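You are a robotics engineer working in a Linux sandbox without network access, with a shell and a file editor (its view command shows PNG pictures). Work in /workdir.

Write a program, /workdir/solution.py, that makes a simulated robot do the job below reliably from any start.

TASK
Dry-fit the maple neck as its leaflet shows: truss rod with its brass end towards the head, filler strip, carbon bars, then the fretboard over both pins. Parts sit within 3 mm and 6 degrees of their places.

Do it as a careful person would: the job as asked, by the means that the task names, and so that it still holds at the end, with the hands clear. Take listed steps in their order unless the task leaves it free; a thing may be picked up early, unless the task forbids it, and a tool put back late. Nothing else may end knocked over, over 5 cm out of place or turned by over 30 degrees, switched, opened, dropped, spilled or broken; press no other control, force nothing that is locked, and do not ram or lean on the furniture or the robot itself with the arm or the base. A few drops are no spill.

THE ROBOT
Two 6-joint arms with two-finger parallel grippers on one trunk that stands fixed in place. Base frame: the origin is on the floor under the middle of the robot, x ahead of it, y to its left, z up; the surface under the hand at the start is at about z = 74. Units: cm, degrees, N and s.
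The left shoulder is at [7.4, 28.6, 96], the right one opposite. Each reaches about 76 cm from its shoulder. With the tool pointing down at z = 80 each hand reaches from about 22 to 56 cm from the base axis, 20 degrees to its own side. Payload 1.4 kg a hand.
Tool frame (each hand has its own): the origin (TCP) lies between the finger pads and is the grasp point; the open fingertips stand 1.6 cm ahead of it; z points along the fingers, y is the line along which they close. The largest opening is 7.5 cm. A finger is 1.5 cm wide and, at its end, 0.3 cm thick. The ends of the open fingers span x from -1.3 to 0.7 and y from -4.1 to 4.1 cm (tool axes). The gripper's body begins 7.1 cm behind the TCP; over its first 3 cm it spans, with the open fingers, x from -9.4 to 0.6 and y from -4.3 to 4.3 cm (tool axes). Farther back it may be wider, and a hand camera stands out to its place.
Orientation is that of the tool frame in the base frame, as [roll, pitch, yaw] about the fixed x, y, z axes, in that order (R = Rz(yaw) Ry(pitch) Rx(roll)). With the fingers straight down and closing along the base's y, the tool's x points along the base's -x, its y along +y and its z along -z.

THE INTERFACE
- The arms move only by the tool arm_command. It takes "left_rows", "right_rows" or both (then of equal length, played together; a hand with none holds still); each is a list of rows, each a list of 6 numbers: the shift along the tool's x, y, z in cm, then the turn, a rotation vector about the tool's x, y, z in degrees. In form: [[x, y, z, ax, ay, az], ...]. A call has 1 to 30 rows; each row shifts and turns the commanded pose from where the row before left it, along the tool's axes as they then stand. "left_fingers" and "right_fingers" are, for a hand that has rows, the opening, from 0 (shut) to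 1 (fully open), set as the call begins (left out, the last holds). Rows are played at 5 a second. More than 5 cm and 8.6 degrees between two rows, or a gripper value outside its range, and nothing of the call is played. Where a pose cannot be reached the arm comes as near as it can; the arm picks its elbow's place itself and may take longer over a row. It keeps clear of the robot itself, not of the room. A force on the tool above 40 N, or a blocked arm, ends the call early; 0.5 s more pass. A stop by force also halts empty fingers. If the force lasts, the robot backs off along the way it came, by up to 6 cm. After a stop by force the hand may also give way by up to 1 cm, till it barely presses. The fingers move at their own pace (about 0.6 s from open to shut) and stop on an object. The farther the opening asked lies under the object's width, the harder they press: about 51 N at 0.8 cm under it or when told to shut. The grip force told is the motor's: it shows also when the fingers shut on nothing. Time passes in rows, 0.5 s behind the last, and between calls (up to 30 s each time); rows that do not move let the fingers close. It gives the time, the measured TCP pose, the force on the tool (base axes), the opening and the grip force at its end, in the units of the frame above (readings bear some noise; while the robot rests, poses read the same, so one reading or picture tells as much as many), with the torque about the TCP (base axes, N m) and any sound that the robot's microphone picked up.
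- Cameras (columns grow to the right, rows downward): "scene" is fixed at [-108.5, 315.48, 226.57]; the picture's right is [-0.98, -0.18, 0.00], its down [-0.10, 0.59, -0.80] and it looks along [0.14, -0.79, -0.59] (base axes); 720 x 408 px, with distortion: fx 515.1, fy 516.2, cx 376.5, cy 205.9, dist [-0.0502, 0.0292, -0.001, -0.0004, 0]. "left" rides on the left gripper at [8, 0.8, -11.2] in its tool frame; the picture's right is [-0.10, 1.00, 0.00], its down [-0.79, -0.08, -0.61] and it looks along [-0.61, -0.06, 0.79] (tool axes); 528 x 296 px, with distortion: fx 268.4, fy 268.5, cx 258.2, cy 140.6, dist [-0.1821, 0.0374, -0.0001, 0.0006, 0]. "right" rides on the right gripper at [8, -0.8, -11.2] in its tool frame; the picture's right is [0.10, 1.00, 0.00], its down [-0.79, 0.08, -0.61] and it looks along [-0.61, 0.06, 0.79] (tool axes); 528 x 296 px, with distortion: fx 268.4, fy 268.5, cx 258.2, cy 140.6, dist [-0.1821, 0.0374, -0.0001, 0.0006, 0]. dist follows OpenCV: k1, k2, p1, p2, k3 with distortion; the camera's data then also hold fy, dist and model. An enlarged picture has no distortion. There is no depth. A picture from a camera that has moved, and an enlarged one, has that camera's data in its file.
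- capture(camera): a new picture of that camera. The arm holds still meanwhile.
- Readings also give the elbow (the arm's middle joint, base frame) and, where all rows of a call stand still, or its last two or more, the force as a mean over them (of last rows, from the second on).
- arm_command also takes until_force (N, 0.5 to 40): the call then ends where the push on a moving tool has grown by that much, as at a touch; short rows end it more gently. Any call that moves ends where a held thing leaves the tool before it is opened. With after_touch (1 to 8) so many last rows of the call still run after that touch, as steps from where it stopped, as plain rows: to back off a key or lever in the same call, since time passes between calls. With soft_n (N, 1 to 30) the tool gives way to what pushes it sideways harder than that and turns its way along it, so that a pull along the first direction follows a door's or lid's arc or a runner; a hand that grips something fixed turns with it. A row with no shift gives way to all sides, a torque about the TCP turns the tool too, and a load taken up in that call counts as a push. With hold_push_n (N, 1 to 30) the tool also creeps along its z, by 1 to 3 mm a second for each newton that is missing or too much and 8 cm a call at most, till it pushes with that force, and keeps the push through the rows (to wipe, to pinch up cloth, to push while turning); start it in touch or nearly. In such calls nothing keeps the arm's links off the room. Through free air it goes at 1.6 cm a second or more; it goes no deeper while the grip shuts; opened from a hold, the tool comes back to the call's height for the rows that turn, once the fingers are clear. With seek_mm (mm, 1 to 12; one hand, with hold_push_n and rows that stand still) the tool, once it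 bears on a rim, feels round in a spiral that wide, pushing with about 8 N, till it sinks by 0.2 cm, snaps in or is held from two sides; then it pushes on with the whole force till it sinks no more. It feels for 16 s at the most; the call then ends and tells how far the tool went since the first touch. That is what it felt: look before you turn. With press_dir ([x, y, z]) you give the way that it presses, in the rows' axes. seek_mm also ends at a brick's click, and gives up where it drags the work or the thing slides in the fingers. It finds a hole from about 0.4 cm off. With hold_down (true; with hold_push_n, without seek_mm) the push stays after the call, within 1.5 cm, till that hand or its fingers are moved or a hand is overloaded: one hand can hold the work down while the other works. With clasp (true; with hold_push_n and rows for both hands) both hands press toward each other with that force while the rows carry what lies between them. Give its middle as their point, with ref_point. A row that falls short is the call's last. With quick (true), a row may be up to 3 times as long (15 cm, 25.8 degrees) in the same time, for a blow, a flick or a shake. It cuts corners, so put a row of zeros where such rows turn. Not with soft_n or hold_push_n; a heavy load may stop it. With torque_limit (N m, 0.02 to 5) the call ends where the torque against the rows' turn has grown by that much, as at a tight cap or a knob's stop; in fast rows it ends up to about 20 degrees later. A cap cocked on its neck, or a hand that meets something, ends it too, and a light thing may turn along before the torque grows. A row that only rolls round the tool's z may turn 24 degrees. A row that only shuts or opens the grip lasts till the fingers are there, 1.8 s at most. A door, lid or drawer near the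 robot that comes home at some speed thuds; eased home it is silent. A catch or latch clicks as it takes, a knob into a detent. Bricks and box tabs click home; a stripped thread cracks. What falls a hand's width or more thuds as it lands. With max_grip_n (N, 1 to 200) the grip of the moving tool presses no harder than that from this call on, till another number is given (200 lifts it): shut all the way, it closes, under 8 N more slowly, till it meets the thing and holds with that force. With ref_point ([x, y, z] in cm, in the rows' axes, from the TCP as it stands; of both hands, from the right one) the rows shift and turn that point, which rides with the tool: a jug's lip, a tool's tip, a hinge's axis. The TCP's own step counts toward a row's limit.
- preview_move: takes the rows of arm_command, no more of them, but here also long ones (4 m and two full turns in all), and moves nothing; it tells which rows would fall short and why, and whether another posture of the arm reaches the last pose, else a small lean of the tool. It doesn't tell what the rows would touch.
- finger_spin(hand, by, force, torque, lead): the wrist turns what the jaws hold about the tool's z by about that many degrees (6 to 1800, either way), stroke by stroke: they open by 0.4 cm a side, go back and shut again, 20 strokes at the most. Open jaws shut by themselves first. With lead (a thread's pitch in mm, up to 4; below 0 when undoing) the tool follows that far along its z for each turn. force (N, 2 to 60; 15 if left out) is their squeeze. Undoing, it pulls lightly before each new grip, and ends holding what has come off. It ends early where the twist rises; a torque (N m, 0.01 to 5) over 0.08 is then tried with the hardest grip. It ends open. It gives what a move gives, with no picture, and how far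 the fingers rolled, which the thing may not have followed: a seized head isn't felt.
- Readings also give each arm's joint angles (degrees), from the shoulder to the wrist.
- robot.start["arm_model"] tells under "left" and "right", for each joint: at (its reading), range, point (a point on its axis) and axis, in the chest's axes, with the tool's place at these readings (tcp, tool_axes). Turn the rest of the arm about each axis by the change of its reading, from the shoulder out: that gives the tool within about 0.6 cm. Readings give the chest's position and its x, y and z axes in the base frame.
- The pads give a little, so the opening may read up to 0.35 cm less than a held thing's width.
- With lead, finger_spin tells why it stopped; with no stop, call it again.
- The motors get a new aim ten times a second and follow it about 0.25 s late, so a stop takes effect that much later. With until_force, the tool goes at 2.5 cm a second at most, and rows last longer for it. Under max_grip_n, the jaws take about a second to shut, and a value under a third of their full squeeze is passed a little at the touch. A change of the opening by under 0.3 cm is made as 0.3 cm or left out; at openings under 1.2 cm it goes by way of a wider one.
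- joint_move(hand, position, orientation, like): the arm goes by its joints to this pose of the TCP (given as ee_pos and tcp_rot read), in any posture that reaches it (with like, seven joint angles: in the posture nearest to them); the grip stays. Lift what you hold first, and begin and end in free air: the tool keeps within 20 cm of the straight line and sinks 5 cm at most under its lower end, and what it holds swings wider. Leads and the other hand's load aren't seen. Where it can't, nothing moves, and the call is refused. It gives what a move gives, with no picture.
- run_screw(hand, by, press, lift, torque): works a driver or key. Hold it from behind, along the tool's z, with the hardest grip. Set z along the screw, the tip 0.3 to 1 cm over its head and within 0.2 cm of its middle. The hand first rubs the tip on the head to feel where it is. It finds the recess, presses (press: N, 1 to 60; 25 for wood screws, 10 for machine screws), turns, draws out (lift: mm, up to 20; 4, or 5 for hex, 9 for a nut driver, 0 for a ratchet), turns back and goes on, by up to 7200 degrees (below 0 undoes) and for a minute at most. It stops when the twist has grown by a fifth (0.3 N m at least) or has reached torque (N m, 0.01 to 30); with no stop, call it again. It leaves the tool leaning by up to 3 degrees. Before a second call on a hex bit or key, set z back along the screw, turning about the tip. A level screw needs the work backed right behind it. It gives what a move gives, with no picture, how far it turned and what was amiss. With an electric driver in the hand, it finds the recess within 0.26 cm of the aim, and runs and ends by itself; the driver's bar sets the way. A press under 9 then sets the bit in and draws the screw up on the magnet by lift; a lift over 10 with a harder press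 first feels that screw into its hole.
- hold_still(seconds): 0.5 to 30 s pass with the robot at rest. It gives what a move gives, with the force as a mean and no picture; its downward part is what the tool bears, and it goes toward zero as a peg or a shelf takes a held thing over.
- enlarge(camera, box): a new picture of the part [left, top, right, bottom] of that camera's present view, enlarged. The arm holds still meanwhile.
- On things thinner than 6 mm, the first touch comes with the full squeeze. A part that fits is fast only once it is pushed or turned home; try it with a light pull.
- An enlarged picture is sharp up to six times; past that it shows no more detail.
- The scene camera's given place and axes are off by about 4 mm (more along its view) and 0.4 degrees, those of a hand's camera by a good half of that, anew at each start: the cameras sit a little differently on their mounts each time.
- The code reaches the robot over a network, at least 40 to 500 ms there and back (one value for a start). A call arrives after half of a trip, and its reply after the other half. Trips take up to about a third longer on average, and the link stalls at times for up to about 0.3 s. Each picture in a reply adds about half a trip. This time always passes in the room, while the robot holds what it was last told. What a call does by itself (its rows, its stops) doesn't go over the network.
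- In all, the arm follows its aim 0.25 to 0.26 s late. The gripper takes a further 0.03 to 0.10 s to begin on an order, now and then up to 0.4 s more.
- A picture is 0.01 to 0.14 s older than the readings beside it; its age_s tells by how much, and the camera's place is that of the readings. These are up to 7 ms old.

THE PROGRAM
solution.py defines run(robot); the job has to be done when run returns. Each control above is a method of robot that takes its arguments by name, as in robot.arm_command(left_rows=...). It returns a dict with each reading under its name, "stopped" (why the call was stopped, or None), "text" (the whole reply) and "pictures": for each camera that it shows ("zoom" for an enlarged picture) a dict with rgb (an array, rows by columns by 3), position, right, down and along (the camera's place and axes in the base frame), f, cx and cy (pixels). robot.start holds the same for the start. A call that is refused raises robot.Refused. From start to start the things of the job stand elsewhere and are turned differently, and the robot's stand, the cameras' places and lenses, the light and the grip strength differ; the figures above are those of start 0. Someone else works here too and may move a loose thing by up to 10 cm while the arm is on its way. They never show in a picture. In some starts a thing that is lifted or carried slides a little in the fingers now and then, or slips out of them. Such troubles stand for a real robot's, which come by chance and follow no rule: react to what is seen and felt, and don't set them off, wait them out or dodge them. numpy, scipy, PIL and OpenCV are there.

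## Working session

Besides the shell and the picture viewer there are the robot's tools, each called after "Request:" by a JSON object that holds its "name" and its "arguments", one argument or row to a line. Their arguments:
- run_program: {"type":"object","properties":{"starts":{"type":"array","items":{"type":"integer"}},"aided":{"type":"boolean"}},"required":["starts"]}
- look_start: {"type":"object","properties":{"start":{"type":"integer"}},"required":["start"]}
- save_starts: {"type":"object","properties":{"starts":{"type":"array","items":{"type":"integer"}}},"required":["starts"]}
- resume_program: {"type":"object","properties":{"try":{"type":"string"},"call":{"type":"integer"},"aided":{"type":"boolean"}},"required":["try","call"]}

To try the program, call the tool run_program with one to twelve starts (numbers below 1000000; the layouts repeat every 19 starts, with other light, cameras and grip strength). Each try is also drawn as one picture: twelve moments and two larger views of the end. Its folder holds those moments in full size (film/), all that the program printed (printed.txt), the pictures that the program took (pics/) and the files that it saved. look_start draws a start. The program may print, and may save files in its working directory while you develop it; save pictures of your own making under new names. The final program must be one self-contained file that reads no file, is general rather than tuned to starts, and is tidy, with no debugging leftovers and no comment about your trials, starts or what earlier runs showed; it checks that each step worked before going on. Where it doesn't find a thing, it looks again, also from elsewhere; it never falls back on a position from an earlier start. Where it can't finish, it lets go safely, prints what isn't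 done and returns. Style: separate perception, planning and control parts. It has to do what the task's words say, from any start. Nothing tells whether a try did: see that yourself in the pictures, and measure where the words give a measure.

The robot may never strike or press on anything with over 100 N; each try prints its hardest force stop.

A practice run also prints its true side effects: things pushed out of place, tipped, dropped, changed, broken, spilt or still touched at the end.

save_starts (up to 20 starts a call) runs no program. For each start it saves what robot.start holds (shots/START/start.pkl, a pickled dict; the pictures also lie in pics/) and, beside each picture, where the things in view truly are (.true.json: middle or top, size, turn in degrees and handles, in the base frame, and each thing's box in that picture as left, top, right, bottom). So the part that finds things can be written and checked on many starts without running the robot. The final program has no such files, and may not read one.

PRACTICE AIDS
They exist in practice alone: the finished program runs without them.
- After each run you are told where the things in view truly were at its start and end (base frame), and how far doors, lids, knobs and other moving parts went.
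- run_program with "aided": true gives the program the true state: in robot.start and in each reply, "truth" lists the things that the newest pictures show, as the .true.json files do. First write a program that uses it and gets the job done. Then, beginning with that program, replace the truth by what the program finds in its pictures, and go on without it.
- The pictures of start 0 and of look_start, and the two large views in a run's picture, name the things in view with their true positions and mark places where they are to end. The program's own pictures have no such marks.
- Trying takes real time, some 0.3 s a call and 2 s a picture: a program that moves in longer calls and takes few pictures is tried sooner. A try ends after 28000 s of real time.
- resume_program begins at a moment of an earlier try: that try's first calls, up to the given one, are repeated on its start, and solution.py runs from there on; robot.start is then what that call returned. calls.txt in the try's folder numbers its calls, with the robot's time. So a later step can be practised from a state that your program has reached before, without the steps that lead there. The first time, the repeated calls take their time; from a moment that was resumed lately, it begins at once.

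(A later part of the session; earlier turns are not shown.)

View /workdir/v/a.png

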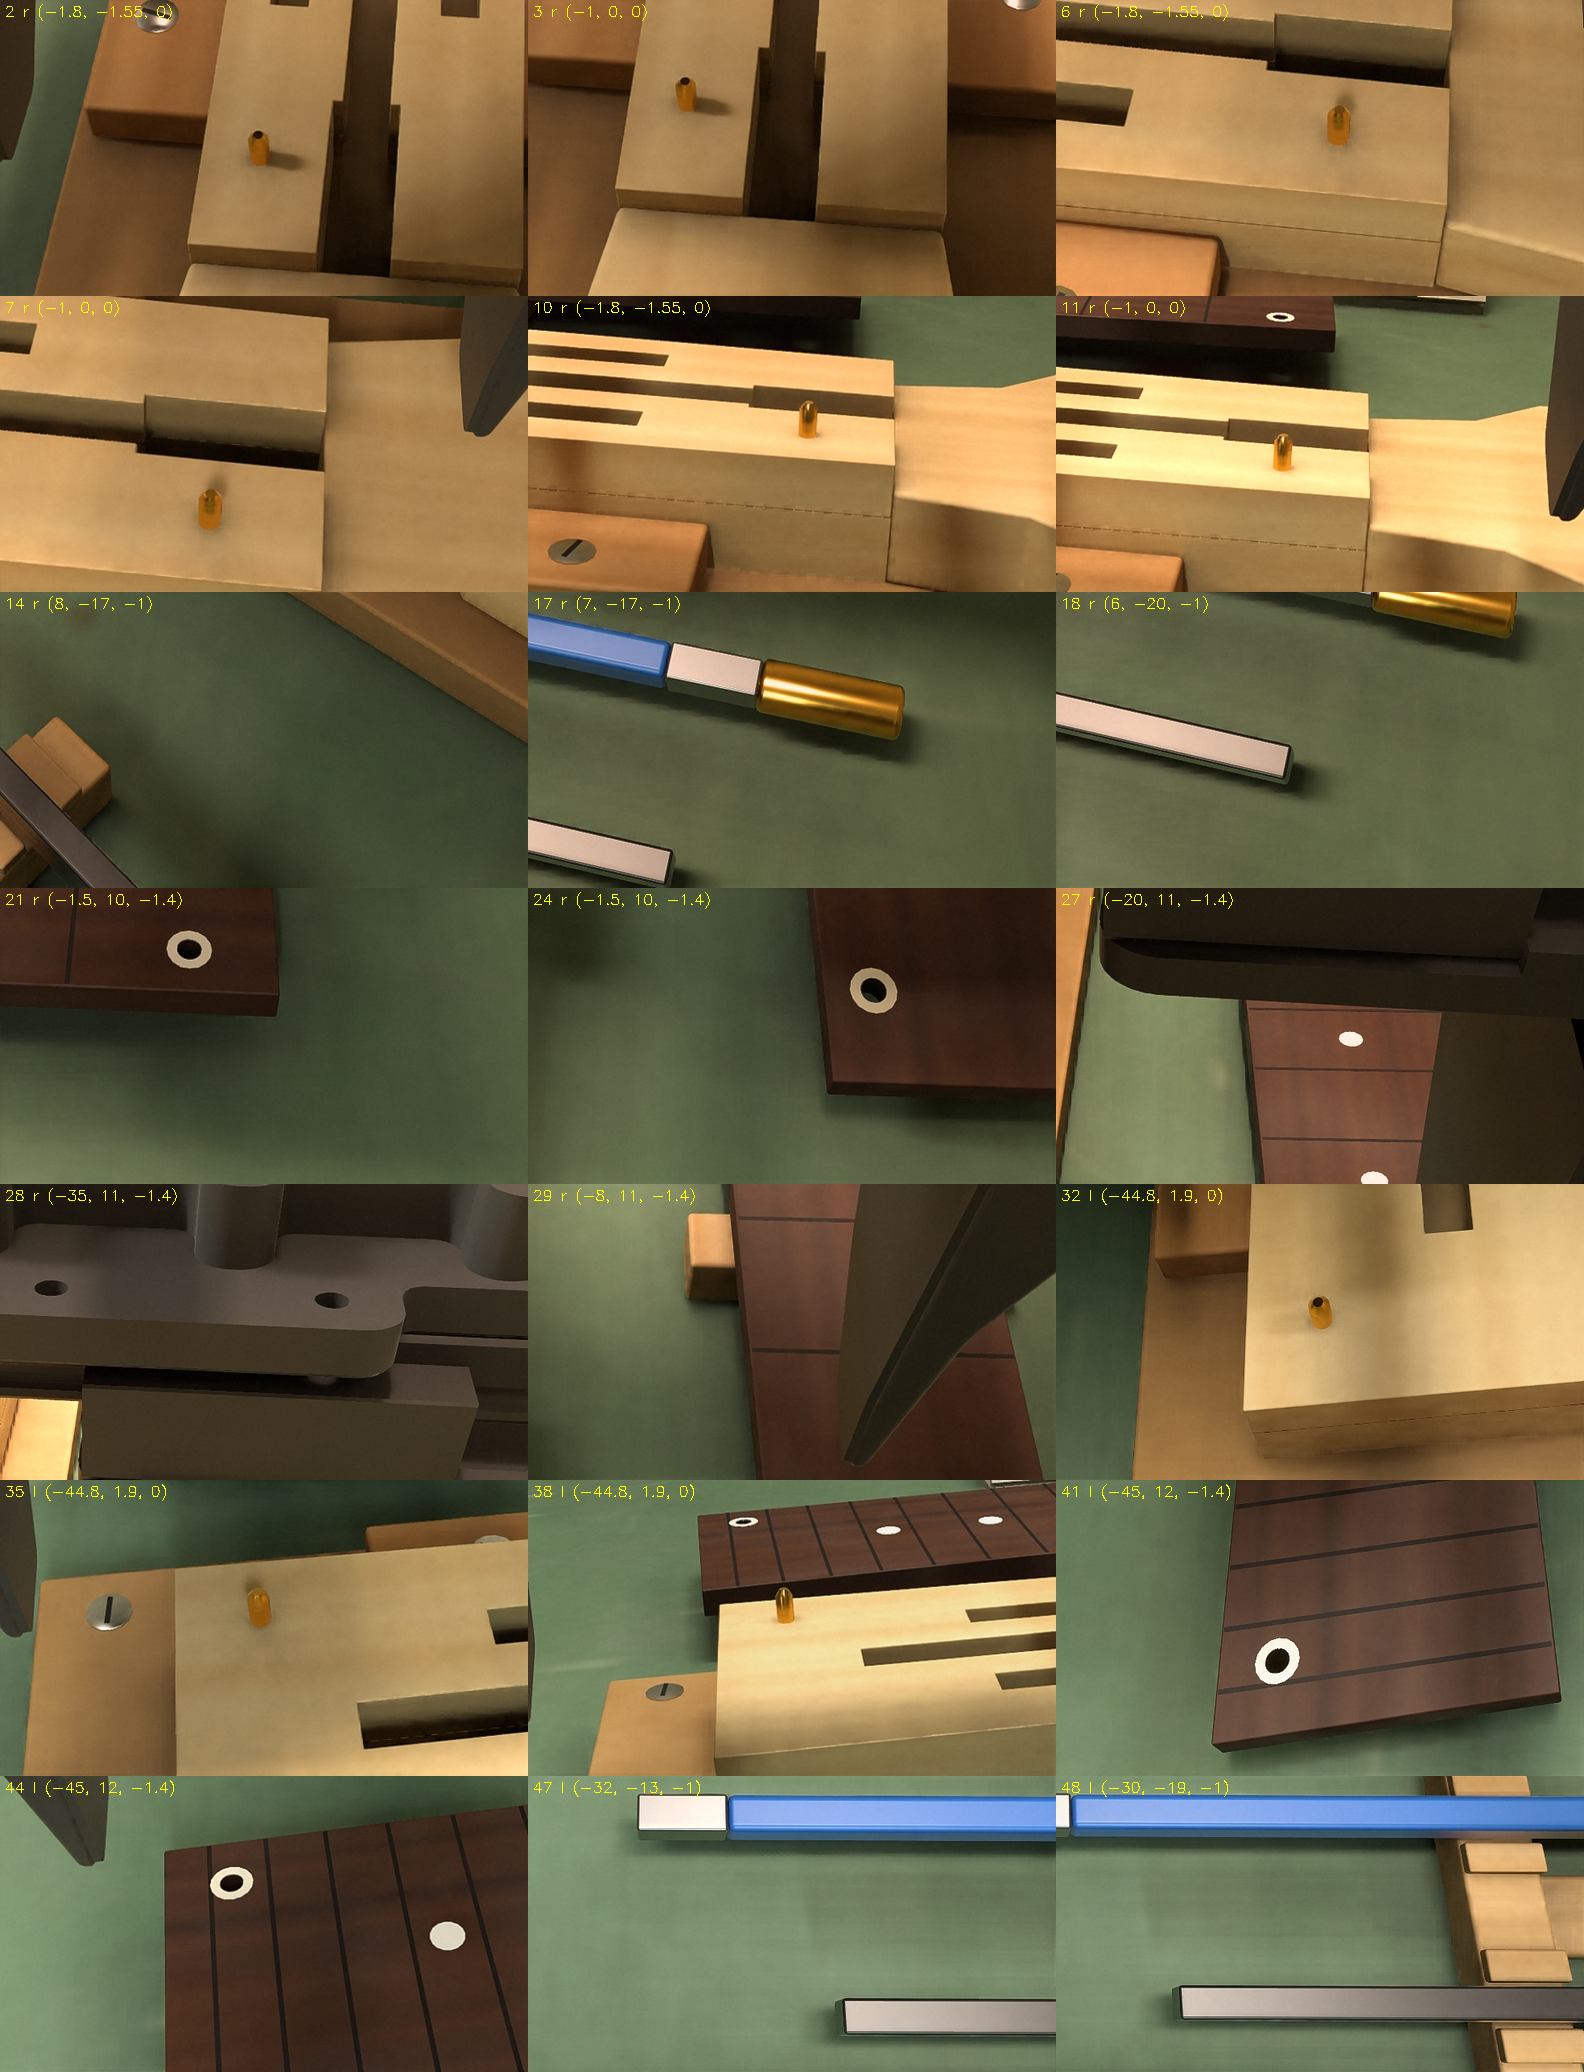

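View /workdir/v/b.png

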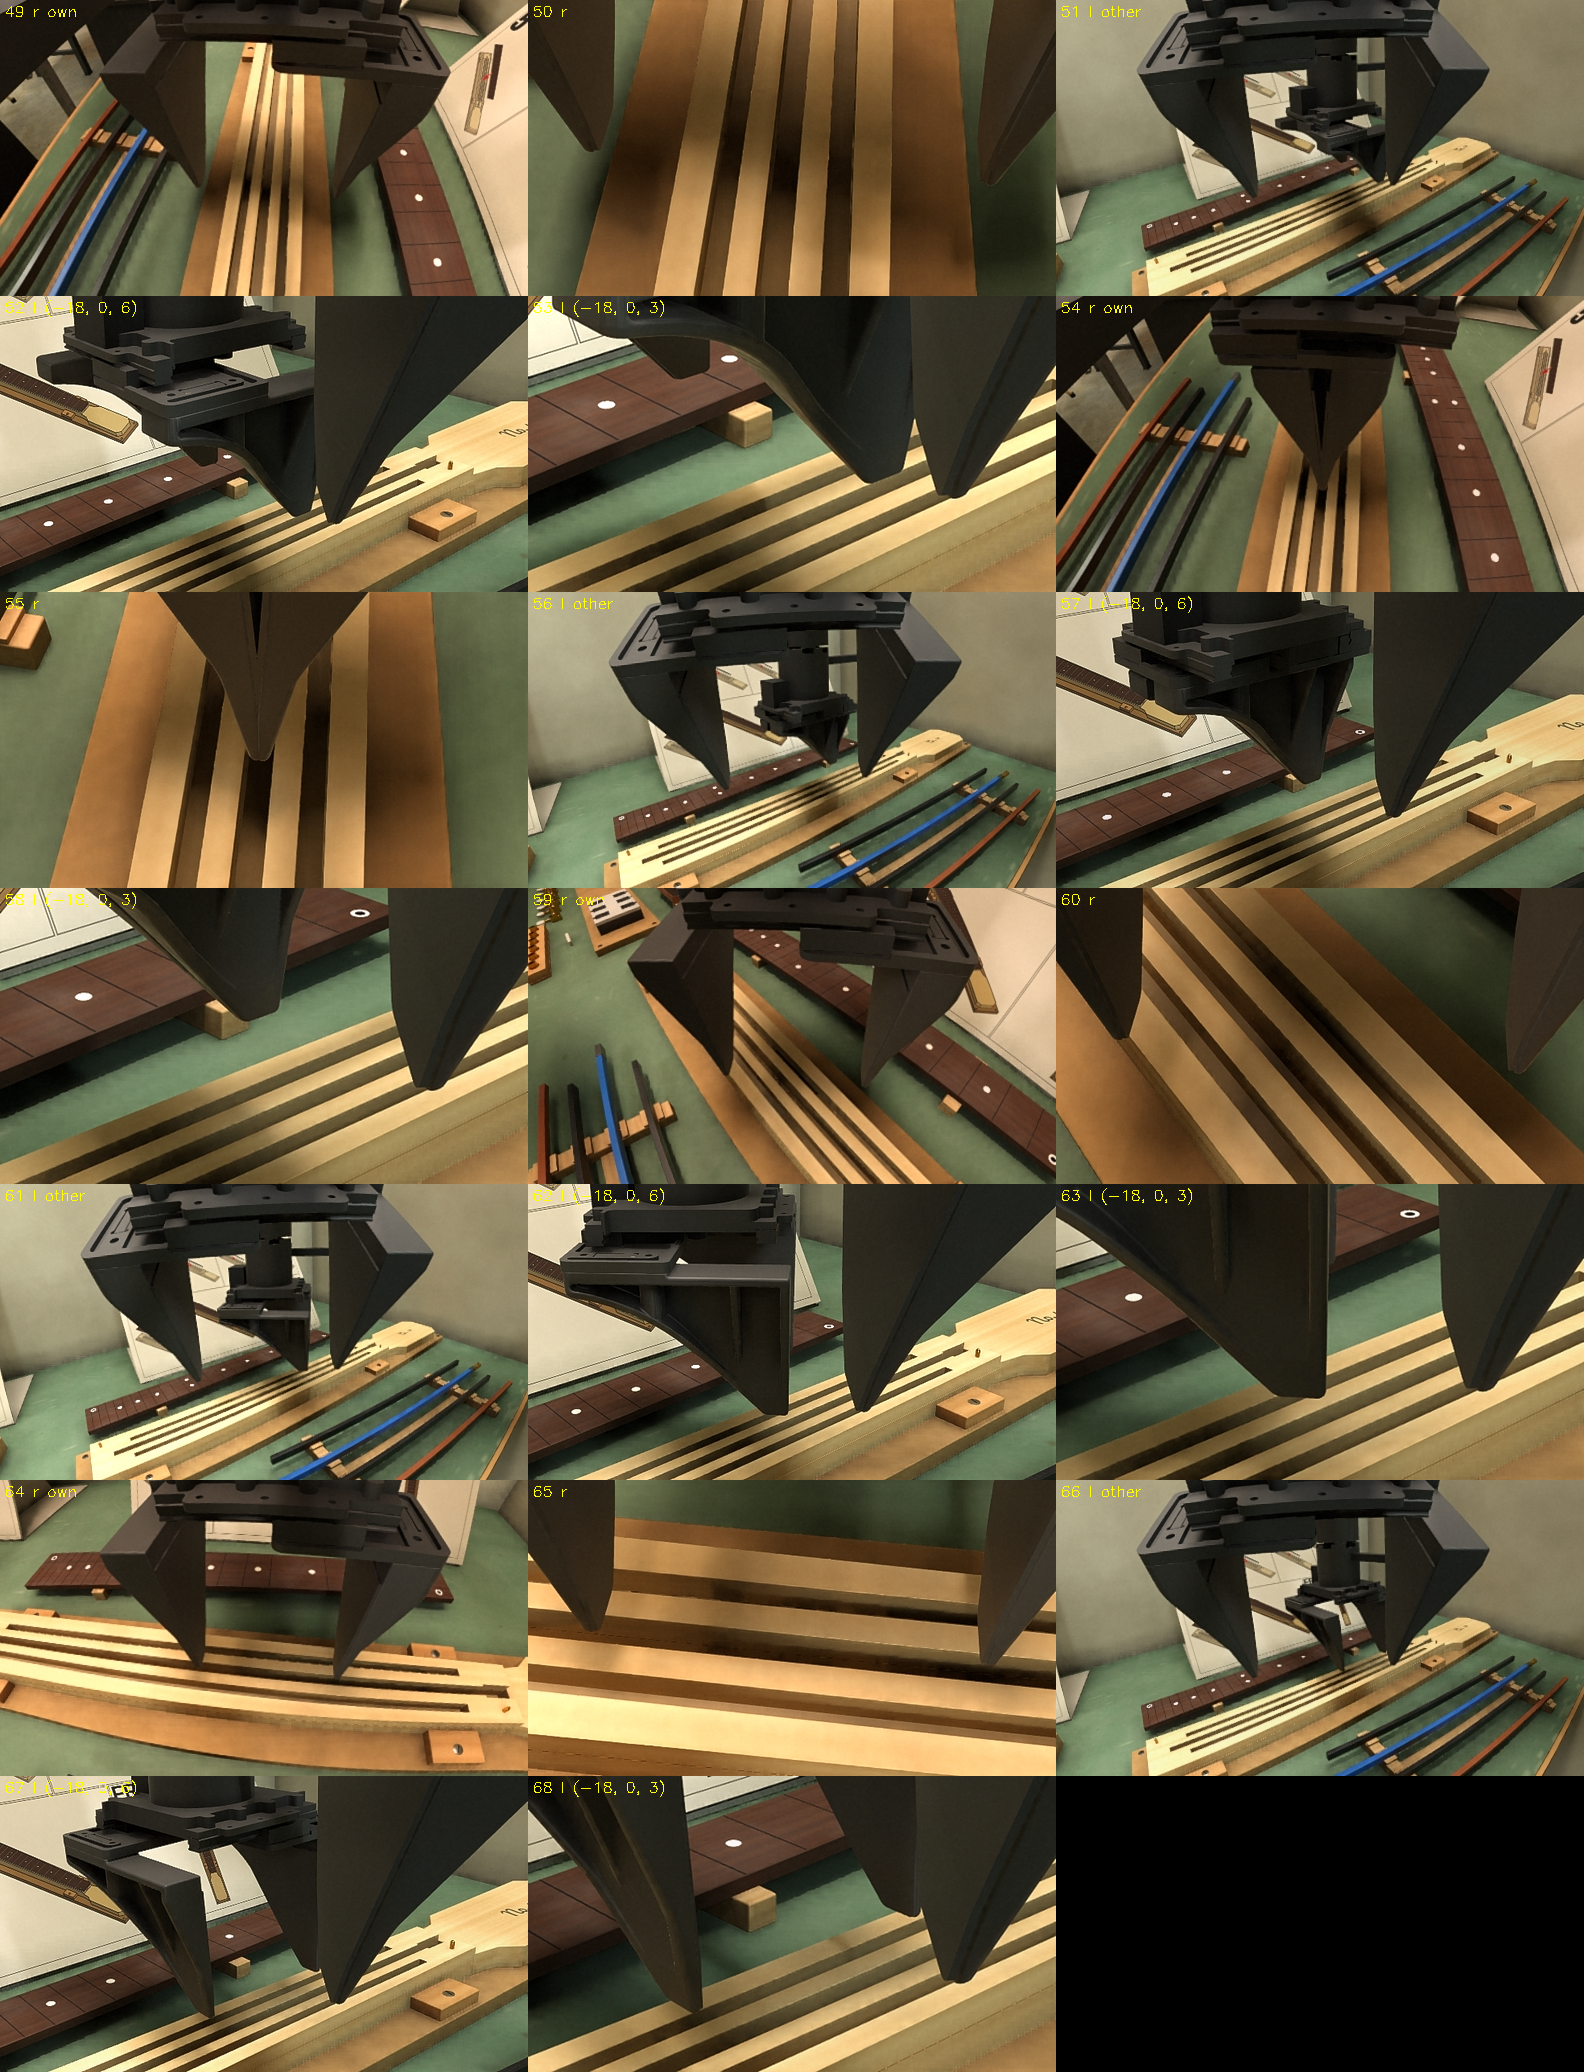

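```bash
cd /workdir; ls; ls dev; wc -l dev/*.py; cat dev/c1_geom.py; cat dev/lib.py; cat dev/vis.py
```

```text
dev
mont.py
montage.py
pics
runs
shots
solution.py
start0
v
__pycache__
ba0.pkl
ba0.py
c1_geom.py
err0.py
fit0.py
init.pkl
kin.py
lib.py
ml.py
t1.py
t2.py
t3.py
vis.py
   33 dev/ba0.py
  140 dev/c1_geom.py
   30 dev/err0.py
   76 dev/fit0.py
   42 dev/kin.py
   35 dev/lib.py
   13 dev/ml.py
   16 dev/t1.py
   12 dev/t2.py
   17 dev/t3.py
   22 dev/vis.py
  436 total
import cv2
import numpy as np
from scipy.spatial import ConvexHull
from scipy.spatial.transform import Rotation

rad = np.radians
HANDS = ("left", "right")
X_AXIS, Y_AXIS, Z_AXIS = np.eye(3)


# ======================================================================================
# Geometry (cm and radians; poses are 4 x 4 matrices, twists are (shift, turn))
# ======================================================================================

def skew(v):
    return np.array([[0, -v[2], v[1]], [v[2], 0, -v[0]], [-v[1], v[0], 0.0]])


def rotation(vector):
    angle = np.linalg.norm(vector)
    if angle < 1e-12:
        return np.eye(3)
    k = skew(np.asarray(vector) / angle)
    return np.eye(3) + np.sin(angle) * k + (1 - np.cos(angle)) * k @ k


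def turn_of(matrix):
    return Rotation.from_matrix(matrix[:3, :3]).as_rotvec()


def frame(shift=(0, 0, 0), turn=(0, 0, 0)):
    pose = np.eye(4)
    pose[:3, :3] = turn if np.ndim(turn) == 2 else rotation(turn)
    pose[:3, 3] = shift
    return pose


def inverse(pose):
    return frame(-pose[:3, :3].T @ pose[:3, 3], pose[:3, :3].T)


def apply(pose, points):
    return np.asarray(points, float) @ pose[:3, :3].T + pose[:3, 3]


def turned_about(point, turn):
    matrix = rotation(turn)
    return frame(point - matrix @ point, matrix)


def adjoint(pose):
    """Maps a twist in the pose's own axes to a twist about the base's origin."""
    r = pose[:3, :3]
    return np.block([[r, skew(pose[:3, 3]) @ r], [np.zeros((3, 3)), r]])


def unit(v):
    return v / (np.linalg.norm(v, axis=-1, keepdims=True) + 1e-12)


def heading(pose):
    return np.arctan2(pose[1, 0], pose[0, 0])


class Hull:
    """A convex solid."""

    def __init__(self, corners):
        self.corners = np.asarray(corners, float)
        planes = ConvexHull(self.corners).equations
        self.planes = planes[np.unique(planes.round(5), axis=0, return_index=True)[1]]

    def blocks(self, eye, points, margin):
        """Which lines of sight from eye to the points pass within margin of the solid."""
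        start = self.planes[:, :3] @ eye + self.planes[:, 3] - margin
        rate = (points - eye) @ self.planes[:, :3].T
        at = -start / np.where(np.abs(rate) < 1e-9, 1e-9, rate)
        enter = np.where(rate < 0, at, 0).max(axis=1)
        leave = np.where(rate >= 0, at, 1).min(axis=1)
        return np.maximum(enter, 0) < np.minimum(leave, 1)

    def distance(self, points):
        """A lower bound of the points' distance; negative inside."""
        return (points @ self.planes[:, :3].T + self.planes[:, 3]).max(axis=1)


def box(xs, ys, zs):
    return Hull([(x, y, z) for x in xs for y in ys for z in zs])


class Chain:
    """Forward and inverse kinematics of one arm."""

    MOVING = [0, 1, 3, 4, 5, 6]
    MASSES = np.array([0, 1.47, 0.98, 0.46, 0.4, 0.8])

    def __init__(self, start, hand):
        model = start["arm_model"][hand]
        chest = frame(start["chest position"], Rotation.from_matrix(np.transpose(start["chest axes"])).as_matrix())
        self.home = rad(model["at"])[self.MOVING]
        self.low, self.high = rad(model["range"])[self.MOVING].T
        self.points = apply(chest, model["point"])[self.MOVING]
        self.axes = unit(np.array(model["axis"])[self.MOVING]) @ chest[:3, :3].T
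        self.tool = chest @ frame(model["tcp"], Rotation.from_matrix(np.transpose(model["tool_axes"])).as_matrix())
        self.low[2] = max(self.low[2], rad(18))  # the elbow stays on one side of its straight position

    def links(self, q):
        """The tool's pose, and a point and the direction of each joint's axis."""
        pose, points, axes = np.eye(4), [], []
        for point, axis, angle in zip(self.points, self.axes, q - self.home):
            points.append(apply(pose, point))
            axes.append(pose[:3, :3] @ axis)
            pose = pose @ turned_about(point, axis * angle)
        return pose @ self.tool, np.array(points), np.array(axes)

    def forward(self, q):
        return self.links(q)[0]

    def solve(self, pose, q):
        """Joint angles for a tool pose, sought from q; None where it is out of reach."""
        lever = 20.0
        for _ in range(40):
            tool, points, axes = self.links(q)
            error = np.r_[pose[:3, 3] - tool[:3, 3], lever * turn_of(pose @ inverse(tool))]
            if np.linalg.norm(error) < 2e-3:
                return q
            jac = np.c_[np.cross(axes, tool[:3, 3] - points), lever * axes].T
            step = np.linalg.solve(jac.T @ jac + 0.3 * np.eye(6), jac.T @ error)
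            new = np.clip(q + step * min(1, 0.5 / np.abs(step).max()), self.low, self.high)
            if np.abs(new - q).max() < 1e-5:
                break
            q = new
        return None

    def weight_torques(self, q):
        tool, p, axes = self.links(q)
        centres = np.array([p[0], (p[1] + p[2]) / 2, (p[2] + p[3]) / 2, (p[3] + p[4]) / 2, p[5],
                            (2 * p[5] + tool[:3, 3]) / 3])
        levers = [self.MASSES[j:] @ (centres[j:] - p[j]) for j in range(6)]
        return (axes * np.cross(levers, -0.0981 * Z_AXIS)).sum(axis=1)
import pickle,time
from kin import *
def pose(r,h):
    return T_(Rot.from_euler('xyz', r[h+'_tcp_rot'], degrees=True).as_matrix(),np.array(r[h+'_ee_pos']))
def rows_between(A,B,step=3,turn=7):
    rv=logR(A[:3,:3].T@B[:3,:3]); d=B[:3,3]-A[:3,3]
    n=max(1,int(np.ceil(max(np.linalg.norm(d)/step,np.degrees(np.linalg.norm(rv))/turn))))
    rows=[];R=A[:3,:3]
    for i in range(n):
        rows.append([float(x) for x in np.r_[R.T@d/n,np.degrees(rv)/n]]); R=R@rotv(rv/n)
    return rows
class Dev:
    def __init__(s,robot):
        s.robot=robot; s.r=robot.start; s.log=[]; s.cmd={h:pose(s.r,h) for h in('left','right')}
        s.K={h:Kin(robot.start,h) for h in s.cmd} if 'arm_model' in robot.start else None
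    def go(s,h,T,step=3,quiet=False,**k):
        if s.K is not None:
            q,e=s.K[h].ik(T,np.radians(s.r[h+'_joint angles'])[IDX])
            if e>0.05: print('UNREACH',h,T[:3,3]); return None
        rows=rows_between(s.cmd[h],T,step)
        for i in range(0,len(rows),30):
            s.r=s.robot.arm_command(**{h+'_rows':rows[i:i+30]},**k)
        s.cmd[h]=T
        if not quiet: s.show(h)
        return s.r
    def show(s,h,tag='go'):
        P=pose(s.r,h);T=s.cmd[h];r=s.r
        print(tag,h,T[:3,3].round(2),'err',(P[:3,3]-T[:3,3]).round(2),np.degrees(logR(P[:3,:3]@T[:3,:3].T)).round(2),'q',np.array(r[h+'_joint angles'])[IDX],'F',r[h+'_ft_force'],'gap',r[h+'_finger_gap'],r[h+'_finger_force'],r['stopped'],r['clock'],r.get('sound',''))
    def pic(s,h,box=None,tag=''):
        r=s.robot.capture(camera=h) if box is None else s.robot.enlarge(camera=h,box=box)
        p=list(r['pictures'].values())[0]
        s.log.append(dict(pic=p,hand=h,tag=tag,box=box,r={k:v for k,v in s.r.items() if k!='pictures'},truth=r.get('truth'),cmd=s.cmd[h].copy()))
        return p
    def save(s):
        pickle.dump(s.log,open('log.pkl','wb'))
import cv2,numpy as np
from kin import *
def camT(p):
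    R=Rot.from_matrix(np.array([p['right'],p['down'],p['along']]).T).as_matrix()
    return T_(R,np.array(p['position']))
def proj(p,X):
    "camera-frame points -> pixels"
    z=np.maximum(X[...,2],1e-3); x=X[...,0]/z; y=X[...,1]/z
    if p.get('dist') is not None:
        k1,k2,p1,p2,k3=p['dist']; r=x*x+y*y; bad=r>2.2; r=np.minimum(r,2.2); g=1+r*(k1+r*(k2+r*k3))
        x,y=x*g+2*p1*x*y+p2*(r+2*x*x), y*g+p1*(r+2*y*y)+2*p2*x*y
    return np.stack([p['f']*x+p['cx'],p.get('fy',p['f'])*y+p['cy']],-1)
def ray(p,uv):
    uv=np.asarray(uv,float).reshape(-1,1,2)
    K=np.array([[p['f'],0,p['cx']],[0,p.get('fy',p['f']),p['cy']],[0,0,1]])
    xy=cv2.undistortPointsIter(uv,K,np.array(p.get('dist',np.zeros(5)),float),None,None,(3,30,1e-9)).reshape(-1,2)
    return np.c_[xy,np.ones(len(xy))]
def tf(T,X): return X@T[:3,:3].T+T[:3,3]
def ortho(p,C,xs,ys,z):
    X=np.stack(np.broadcast_arrays(xs[:,None],ys[None,:],z),-1)
    uv=proj(p,tf(inv(C),X)).astype(np.float32)
    return cv2.remap(p['rgb'],uv[...,0],uv[...,1],cv2.INTER_LINEAR)
```

```bash
cd /workdir; cat dev/kin.py; cat dev/fit0.py; cat dev/ml.py; cat solution.py
```

```text
import numpy as np
from scipy.spatial.transform import Rotation as Rot
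def rotv(v):
    v=np.asarray(v,float); a=np.linalg.norm(v)
    if a<1e-12: return np.eye(3)
    k=v/a; K=np.array([[0,-k[2],k[1]],[k[2],0,-k[0]],[-k[1],k[0],0]])
    return np.eye(3)+np.sin(a)*K+(1-np.cos(a))*K@K
def logR(R): return Rot.from_matrix(R).as_rotvec()
def T_(R,p):
    T=np.eye(4);T[:3,:3]=R;T[:3,3]=p;return T
def inv(T):
    return T_(T[:3,:3].T,-T[:3,:3].T@T[:3,3])
IDX=[0,1,3,4,5,6]
class Kin:
    def __init__(s,st,h):
        m=st['arm_model'][h]; c=np.array([0,0,96.])
        s.q0=np.radians(m['at'])[IDX]; s.lim=np.radians(m['range'])[IDX]
        s.p=np.array(m['point'])[IDX]+c; s.a=np.array(m['axis'])[IDX]; s.a/=np.linalg.norm(s.a,axis=1)[:,None]
        s.T0=T_(Rot.from_matrix(np.array(m['tool_axes']).T).as_matrix(),np.array(m['tcp'])+c)
    def fk(s,q,jac=False):
        T=np.eye(4);P=[];A=[]
        for p,a,d in zip(s.p,s.a,q-s.q0):
            P.append(T[:3,:3]@p+T[:3,3]);A.append(T[:3,:3]@a)
            R=rotv(a*d);T=T@T_(R,p-R@p)
        T=T@s.T0
        if not jac: return T
        A=np.array(A);P=np.array(P)
        return T,np.vstack([np.cross(A,T[:3,3]-P).T,A.T]),P
    def ik(s,T,q=None,it=60):
        q=(s.q0 if q is None else q).copy(); W=np.array([1,1,1,20,20,20.])
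        for i in range(it):
            F,J,_=s.fk(q,True)
            e=np.r_[T[:3,3]-F[:3,3],logR(T[:3,:3]@F[:3,:3].T)]*W
            if np.linalg.norm(e)<1e-3:break
            J=J*W[:,None]
            d=np.linalg.solve(J.T@J+1.0*np.eye(6),J.T@e); d*=min(1,0.4/np.abs(d).max())
            q=np.clip(q+d,s.lim[:,0],s.lim[:,1]); q[2]=max(q[2],np.radians(15))
        return q,np.linalg.norm(e)
def tool(yaw,pitch=0,roll=0):
    "yaw: direction the camera looks to (-tool x); pitch>0 fingers lean toward that direction; roll about it"
    r=np.radians
    return rotv([0,0,r(yaw)])@rotv([r(roll),0,0])@rotv([0,-r(pitch),0])@np.diag([-1.,1,-1])
import pickle,sys,time; sys.path.insert(0,'/workdir/dev')
from vis import *
from scipy.optimize import least_squares
NAMES='w0 w1 cw pw so sw c0 c1 s0 s1'.split()
G0=np.array([2.2,2.95,0.37,0.5,1.35,0.33,2.4,43.6,4.5,41.6]); LEN=46.
def segs(g):
    w0,w1,cw,pw,so,sw,c0,c1,s0,s1=g; S=[]
    # bright side is to the left of a->b seen from above
    def loop(pts,closed=True):
        n=len(pts)
        for i in range(n if closed else n-1): S.append((pts[i],pts[(i+1)%n]))
    loop([(0,w0),(-LEN,w1),(-LEN,-w1),(0,-w0)],False)
    loop([(0,-pw),(-c0,-pw)],False);loop([(-c0,pw),(0,pw)],False)
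    loop([(-c0,-cw),(-c1,-cw),(-c1,cw),(-c0,cw)],False)
    loop([(0,-w0),(0,-pw)],False);loop([(0,pw),(0,w0)],False)
    for o in(so,-so): loop([(-s0,o-sw),(-s1,o-sw),(-s1,o+sw),(-s0,o+sw)])
    return np.array([[list(a)+[0],list(b)+[0]] for a,b in S],float)
S0=segs(G0)
SI=[];ST=[]
for i,(a,b) in enumerate(S0):
    l=np.linalg.norm(b-a); n=int(l/0.5) if l>10 else 7
    SI+=[i]*n; ST+=list(np.linspace(0.25,0.75,n) if l<1 else np.linspace(0.3/l,1-0.3/l,n))
SI=np.array(SI);ST=np.array(ST)
def samples(g):
    S=segs(g); a=S[SI,0];b=S[SI,1]; D=(b-a)/np.linalg.norm(b-a,axis=1)[:,None]
    return a+(b-a)*ST[:,None],D,np.cross([0,0,1.],D)
def perturb(C,x,piv):
    R=rotv(x[3:]); return T_(R,piv-R@piv+x[:3])@C
def prep(p,s=0.8):
    f=p['rgb'].astype(np.float32); return cv2.GaussianBlur(f[...,0]*.4+f[...,1]*.6,(0,0),s)
def sample(im,uv):
    sh=uv.shape[:-1]; u=uv.reshape(-1,2).astype(np.float32); n=len(u); u=np.r_[u,np.zeros((-n%1000,2),np.float32)].reshape(-1,1000,2)
    o=cv2.remap(im,u[...,0],u[...,1],cv2.INTER_LINEAR,borderMode=cv2.BORDER_REPLICATE)
    return o.reshape((-1,)+im.shape[2:])[:n].reshape(sh+im.shape[2:])
def find(p,im,C,g,rad):
    P,D,B=samples(g); Ci=inv(C); Pc=tf(Ci,P); u=proj(p,Pc); t=proj(p,tf(Ci,P+D*.01))-u; t/=np.linalg.norm(t,axis=1)[:,None]+1e-9
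    n=np.c_[-t[:,1],t[:,0]]; n*=np.sign(((proj(p,tf(Ci,P+B*.01))-u)*n).sum(1))[:,None]
    ok=(Pc[:,2]>2)&(u[:,0]>4)&(u[:,0]<523)&(u[:,1]>4)&(u[:,1]<291)
    s=np.arange(-rad-2,rad+2.01,.5); pr=sum(sample(im,u[:,None]+s[None,:,None]*n[:,None]+k*t[:,None]) for k in(-1,0,1))/3
    gr=pr[:,2:]-pr[:,:-2]; s=s[1:-1]; sc=gr*np.exp(-.5*(s/(rad*.8))**2)
    pk=(gr[:,1:-1]>=gr[:,:-2])&(gr[:,1:-1]>gr[:,2:]); k=np.argmax(sc[:,1:-1]*pk,1)+1; i=np.arange(len(k))
    a,b,c=gr[i,k-1],gr[i,k],gr[i,k+1]; off=s[k]+.25*(a-c)/np.minimum(a-2*b+c,-1e-6)
    ok&=pk[i,k-1]&(b>4)&(pr[i,np.minimum(k+4,pr.shape[1]-1)]>75)
    return np.where(ok)[0],(u+off[:,None]*n)[ok],n[ok],b[ok]
def icp(p,im,C,g,piv,rads=(6,4,3,2,2),sig=np.array([1,1,1,.1,.1,.1])):
    x=np.zeros(6);P=samples(g)[0]
    for rad in rads:
        i,m,n,w=find(p,im,perturb(C,x,piv),g,rad)
        if len(i)<10: return C,0,9
        f=lambda x:((proj(p,tf(inv(perturb(C,x,piv)),P[i]))-m)*n).sum(1)
        for it in range(3):
            r=f(x); J=np.array([(f(x+np.eye(6)[k]*1e-5)-r)/1e-5 for k in range(6)]).T
            W=1/(1+(r/(rad*.3))**2)*4/rad
            x=x-np.linalg.solve(J.T@(J*W[:,None])+np.diag(sig**-2),J.T@(W*r)+x/sig**2)
    r=f(x); return perturb(C,x,piv),np.sum(np.exp(-.5*(r/.6)**2)*np.where(np.linalg.norm(S0[:,0]-S0[:,1],axis=1)[SI[i]]<10,2,1)),np.median(abs(r))
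def draw(p,C,g,sc=2):
    im=cv2.resize(p['rgb'][...,::-1],None,fx=sc,fy=sc,interpolation=cv2.INTER_CUBIC)
    Pc=tf(inv(C),samples(g)[0]); 
    for u in proj(p,Pc[Pc[:,2]>2]):
        if abs(u).max()<1000: cv2.circle(im,tuple(np.int32(((u+.5)*sc-.5)*16)),16,(255,0,0),-1,cv2.LINE_AA,4)
    return im[::-1,::-1]
if __name__=='__main__':
    from lib import pose
    L=pickle.load(open('runs/004_start0/log.pkl','rb'))
    N=T_(rotv([0,0,np.radians(-90)]),[44.2,-23.8,77.0]); rng=np.random.default_rng(0); out={}
    for k in list(range(0,24,2))+list(range(36,54,2)):
        p=L[k]['pic'];im=prep(p);C=inv(N)@camT(p);piv=(inv(N)@pose(L[k]['r'],L[k]['hand']))[:3,3]; best=(C,-1,0)
        for j in range(150):
            c0=perturb(C,rng.normal(size=6)*[.5,.5,.5,.05,.05,.05],piv)
            r=icp(p,im,c0,G0,piv,(10,6,4,2))
            if r[1]>best[1]:best=r
        out[k]=best[0]; E=best[0]@inv(C)
        print(k,round(best[1]),round(best[2],2),(tf(E,piv)-piv).round(2),np.degrees(logR(E[:3,:3])).round(2),flush=True)
    pickle.dump(out,open('dev/init.pkl','wb'))
    ims=[draw(L[k]['pic'],out[k],G0,1) for k in out]
    cv2.imwrite('v/a.png',np.vstack([np.hstack(ims[i:i+3]) for i in range(0,21,3)]))
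import sys,cv2,numpy as np,pickle
# ml.py log out cols scale idx...
L=pickle.load(open(sys.argv[1],'rb'));out=sys.argv[2]; cols=int(sys.argv[3]); sc=float(sys.argv[4]); idx=eval(sys.argv[5]) if len(sys.argv)>5 else range(len(L))
ims=[]
for k in idx:
    if k>=len(L): break
    im=L[k]['pic']['rgb'][::-1,::-1,::-1].copy()
    im=cv2.resize(im,None,fx=sc,fy=sc,interpolation=cv2.INTER_CUBIC if sc>=1 else cv2.INTER_AREA)
    cv2.putText(im,f"{k} {L[k]['hand'][0]} {L[k]['tag']}",(4,16),0,0.5,(0,255,255),1); ims.append(im)
H=max(i.shape[0] for i in ims);W=max(i.shape[1] for i in ims)
M=np.zeros((H*((len(ims)+cols-1)//cols),W*cols,3),np.uint8)
for k,i in enumerate(ims): M[k//cols*H:k//cols*H+i.shape[0],k%cols*W:k%cols*W+i.shape[1]]=i
cv2.imwrite(out,M); print(len(L))
import sys; sys.path.insert(0,'/workdir/dev')
from lib import *
from fit0 import *
np.set_printoptions(suppress=True,linewidth=170,precision=2)
OFF={'left':[-1.79,1.09,0.94,0.03,1.62,-0.03],'right':[2.23,0.38,0.8,-5.03,-1.05,-2.]}
def run(robot):
    d=Dev(robot); g=np.array([2.355,3.0,.361,.52,1.38,.31,2.4,43.6,4.4,41.6])
    N=T_(rotv([0,0,np.radians(-90+2.27)]),np.array([45.2,-21.43,76.93])); rng=np.random.default_rng(0)
    def go(h,T,**k):
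        T=N@T_(rotv([0,0,np.pi/2]),[0,0,0])@T
        q,e=d.K[h].ik(T,np.radians(d.r[h+'_joint angles'])[IDX])
        if e>.05: print('UNREACH',h,T[:3,3]); return False
        d.go(h,d.K[h].fk(q-np.radians(OFF[h])),**k); d.go(h,d.cmd[h],quiet=True); return True
    def P(X,Y,Z): return [Y,-X,Z]
    def loc(h,tag):
        p=d.pic(h,None,tag); q=np.radians(d.r[h+'_joint angles'])[IDX]; k=d.K[h]
        C=inv(N)@k.fk(q+np.radians(OFF[h]))@inv(k.fk(q))@camT(p); im=prep(p); best=(C,20,0)
        for j in range(12):
            r=icp(p,im,perturb(C,rng.normal(size=6)*[.3,.3,.3,.005,.005,.005],C[:3,3]),g,C[:3,3],(6,4,2),np.array([.3,.3,.3,.01,.01,.01]))
            if r[1]>best[1]: best=r
        d.log[-1]['C']=best[0]; print(tag,best[1:]); return p,best[0]
    def zoom(h,p,C,X,w):
        u=proj(p,tf(inv(C),np.array([X],float)))[0]; hh=w*296/528
        l=np.clip(u[0]-w/2,0,528-w);t=np.clip(u[1]-hh/2,0,296-hh)
        d.pic(h,[int(l),int(t),int(l+w),int(t+hh)],str(X)); d.log[-1]['C']=C
    d.go('left',T_(tool(0),[30,25,98]))
    for yaw,pi,pos,tg in [(90,0,(0,0,4),[(-1.8,-1.55,0),(-1,0,0)]),(0,10,(-2,-1,4),[(-1.8,-1.55,0),(-1,0,0)]),(0,35,(-2,-8,4),[(-1.8,-1.55,0),(-1,0,0)]),
                          (30,10,(1,-8,7),[(8,-17,-1)]),(0,-10,(6,-14,5),[(7,-17,-1),(6,-20,-1)]),(0,15,(-4,10,5),[(-1.5,10,-1.4)]),(90,0,(-3,7,6),[(-1.5,10,-1.4)]),(0,10,(-20,2,14),[(-20,11,-1.4),(-35,11,-1.4),(-8,11,-1.4)])]:
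        if go('right',T_(tool(yaw,pi),P(*pos))):
            p,C=loc('right',str(pos)); d.pic('right',[100,0,420,180]); d.log[-1]['C']=C
            for X in tg: zoom('right',p,C,X,110)
    d.go('right',T_(tool(0),[30,-35,98]))
    for yaw,pi,pos,tg in [(-90,0,(-43,0,4),[(-44.8,1.9,0)]),(0,10,(-44,1,4),[(-44.8,1.9,0)]),(0,35,(-44,-6,4),[(-44.8,1.9,0)]),(-90,0,(-43,7,6),[(-45,12,-1.4)]),(0,15,(-43,9,6),[(-45,12,-1.4)]),(0,-10,(-33,-9,6),[(-32,-13,-1),(-30,-19,-1)])]:
        if go('left',T_(tool(yaw,pi),P(*pos))):
            p,C=loc('left',str(pos)); d.pic('left',[100,0,420,180]); d.log[-1]['C']=C
            for X in tg: zoom('left',p,C,X,110)
    # the left camera looks at the right hand
    go('left',T_(tool(-30,30),P(-33,-14,14)))
    for yaw,pi,op in [(90,0,1),(90,0,0.0),(45,0,1),(0,0,1)]:
        if go('right',T_(tool(yaw,pi),P(-18,0,4)),right_fingers=op):
            p,C=loc('right','own'); d.pic('right',[170,60,350,161]); d.log[-1]['C']=C
            p,C=loc('left','other'); zoom('left',p,C,(-18,0,6),200); zoom('left',p,C,(-18,0,3),100)
    d.save()
```

```bash
cd /workdir; python3 dev/ml.py runs/007_start0/log.pkl v/a.png 3 1 "[2,3,6,7,10,11,17,18,21,24,41,44,32,35,38,47,48,14]"
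```

```text
69
```

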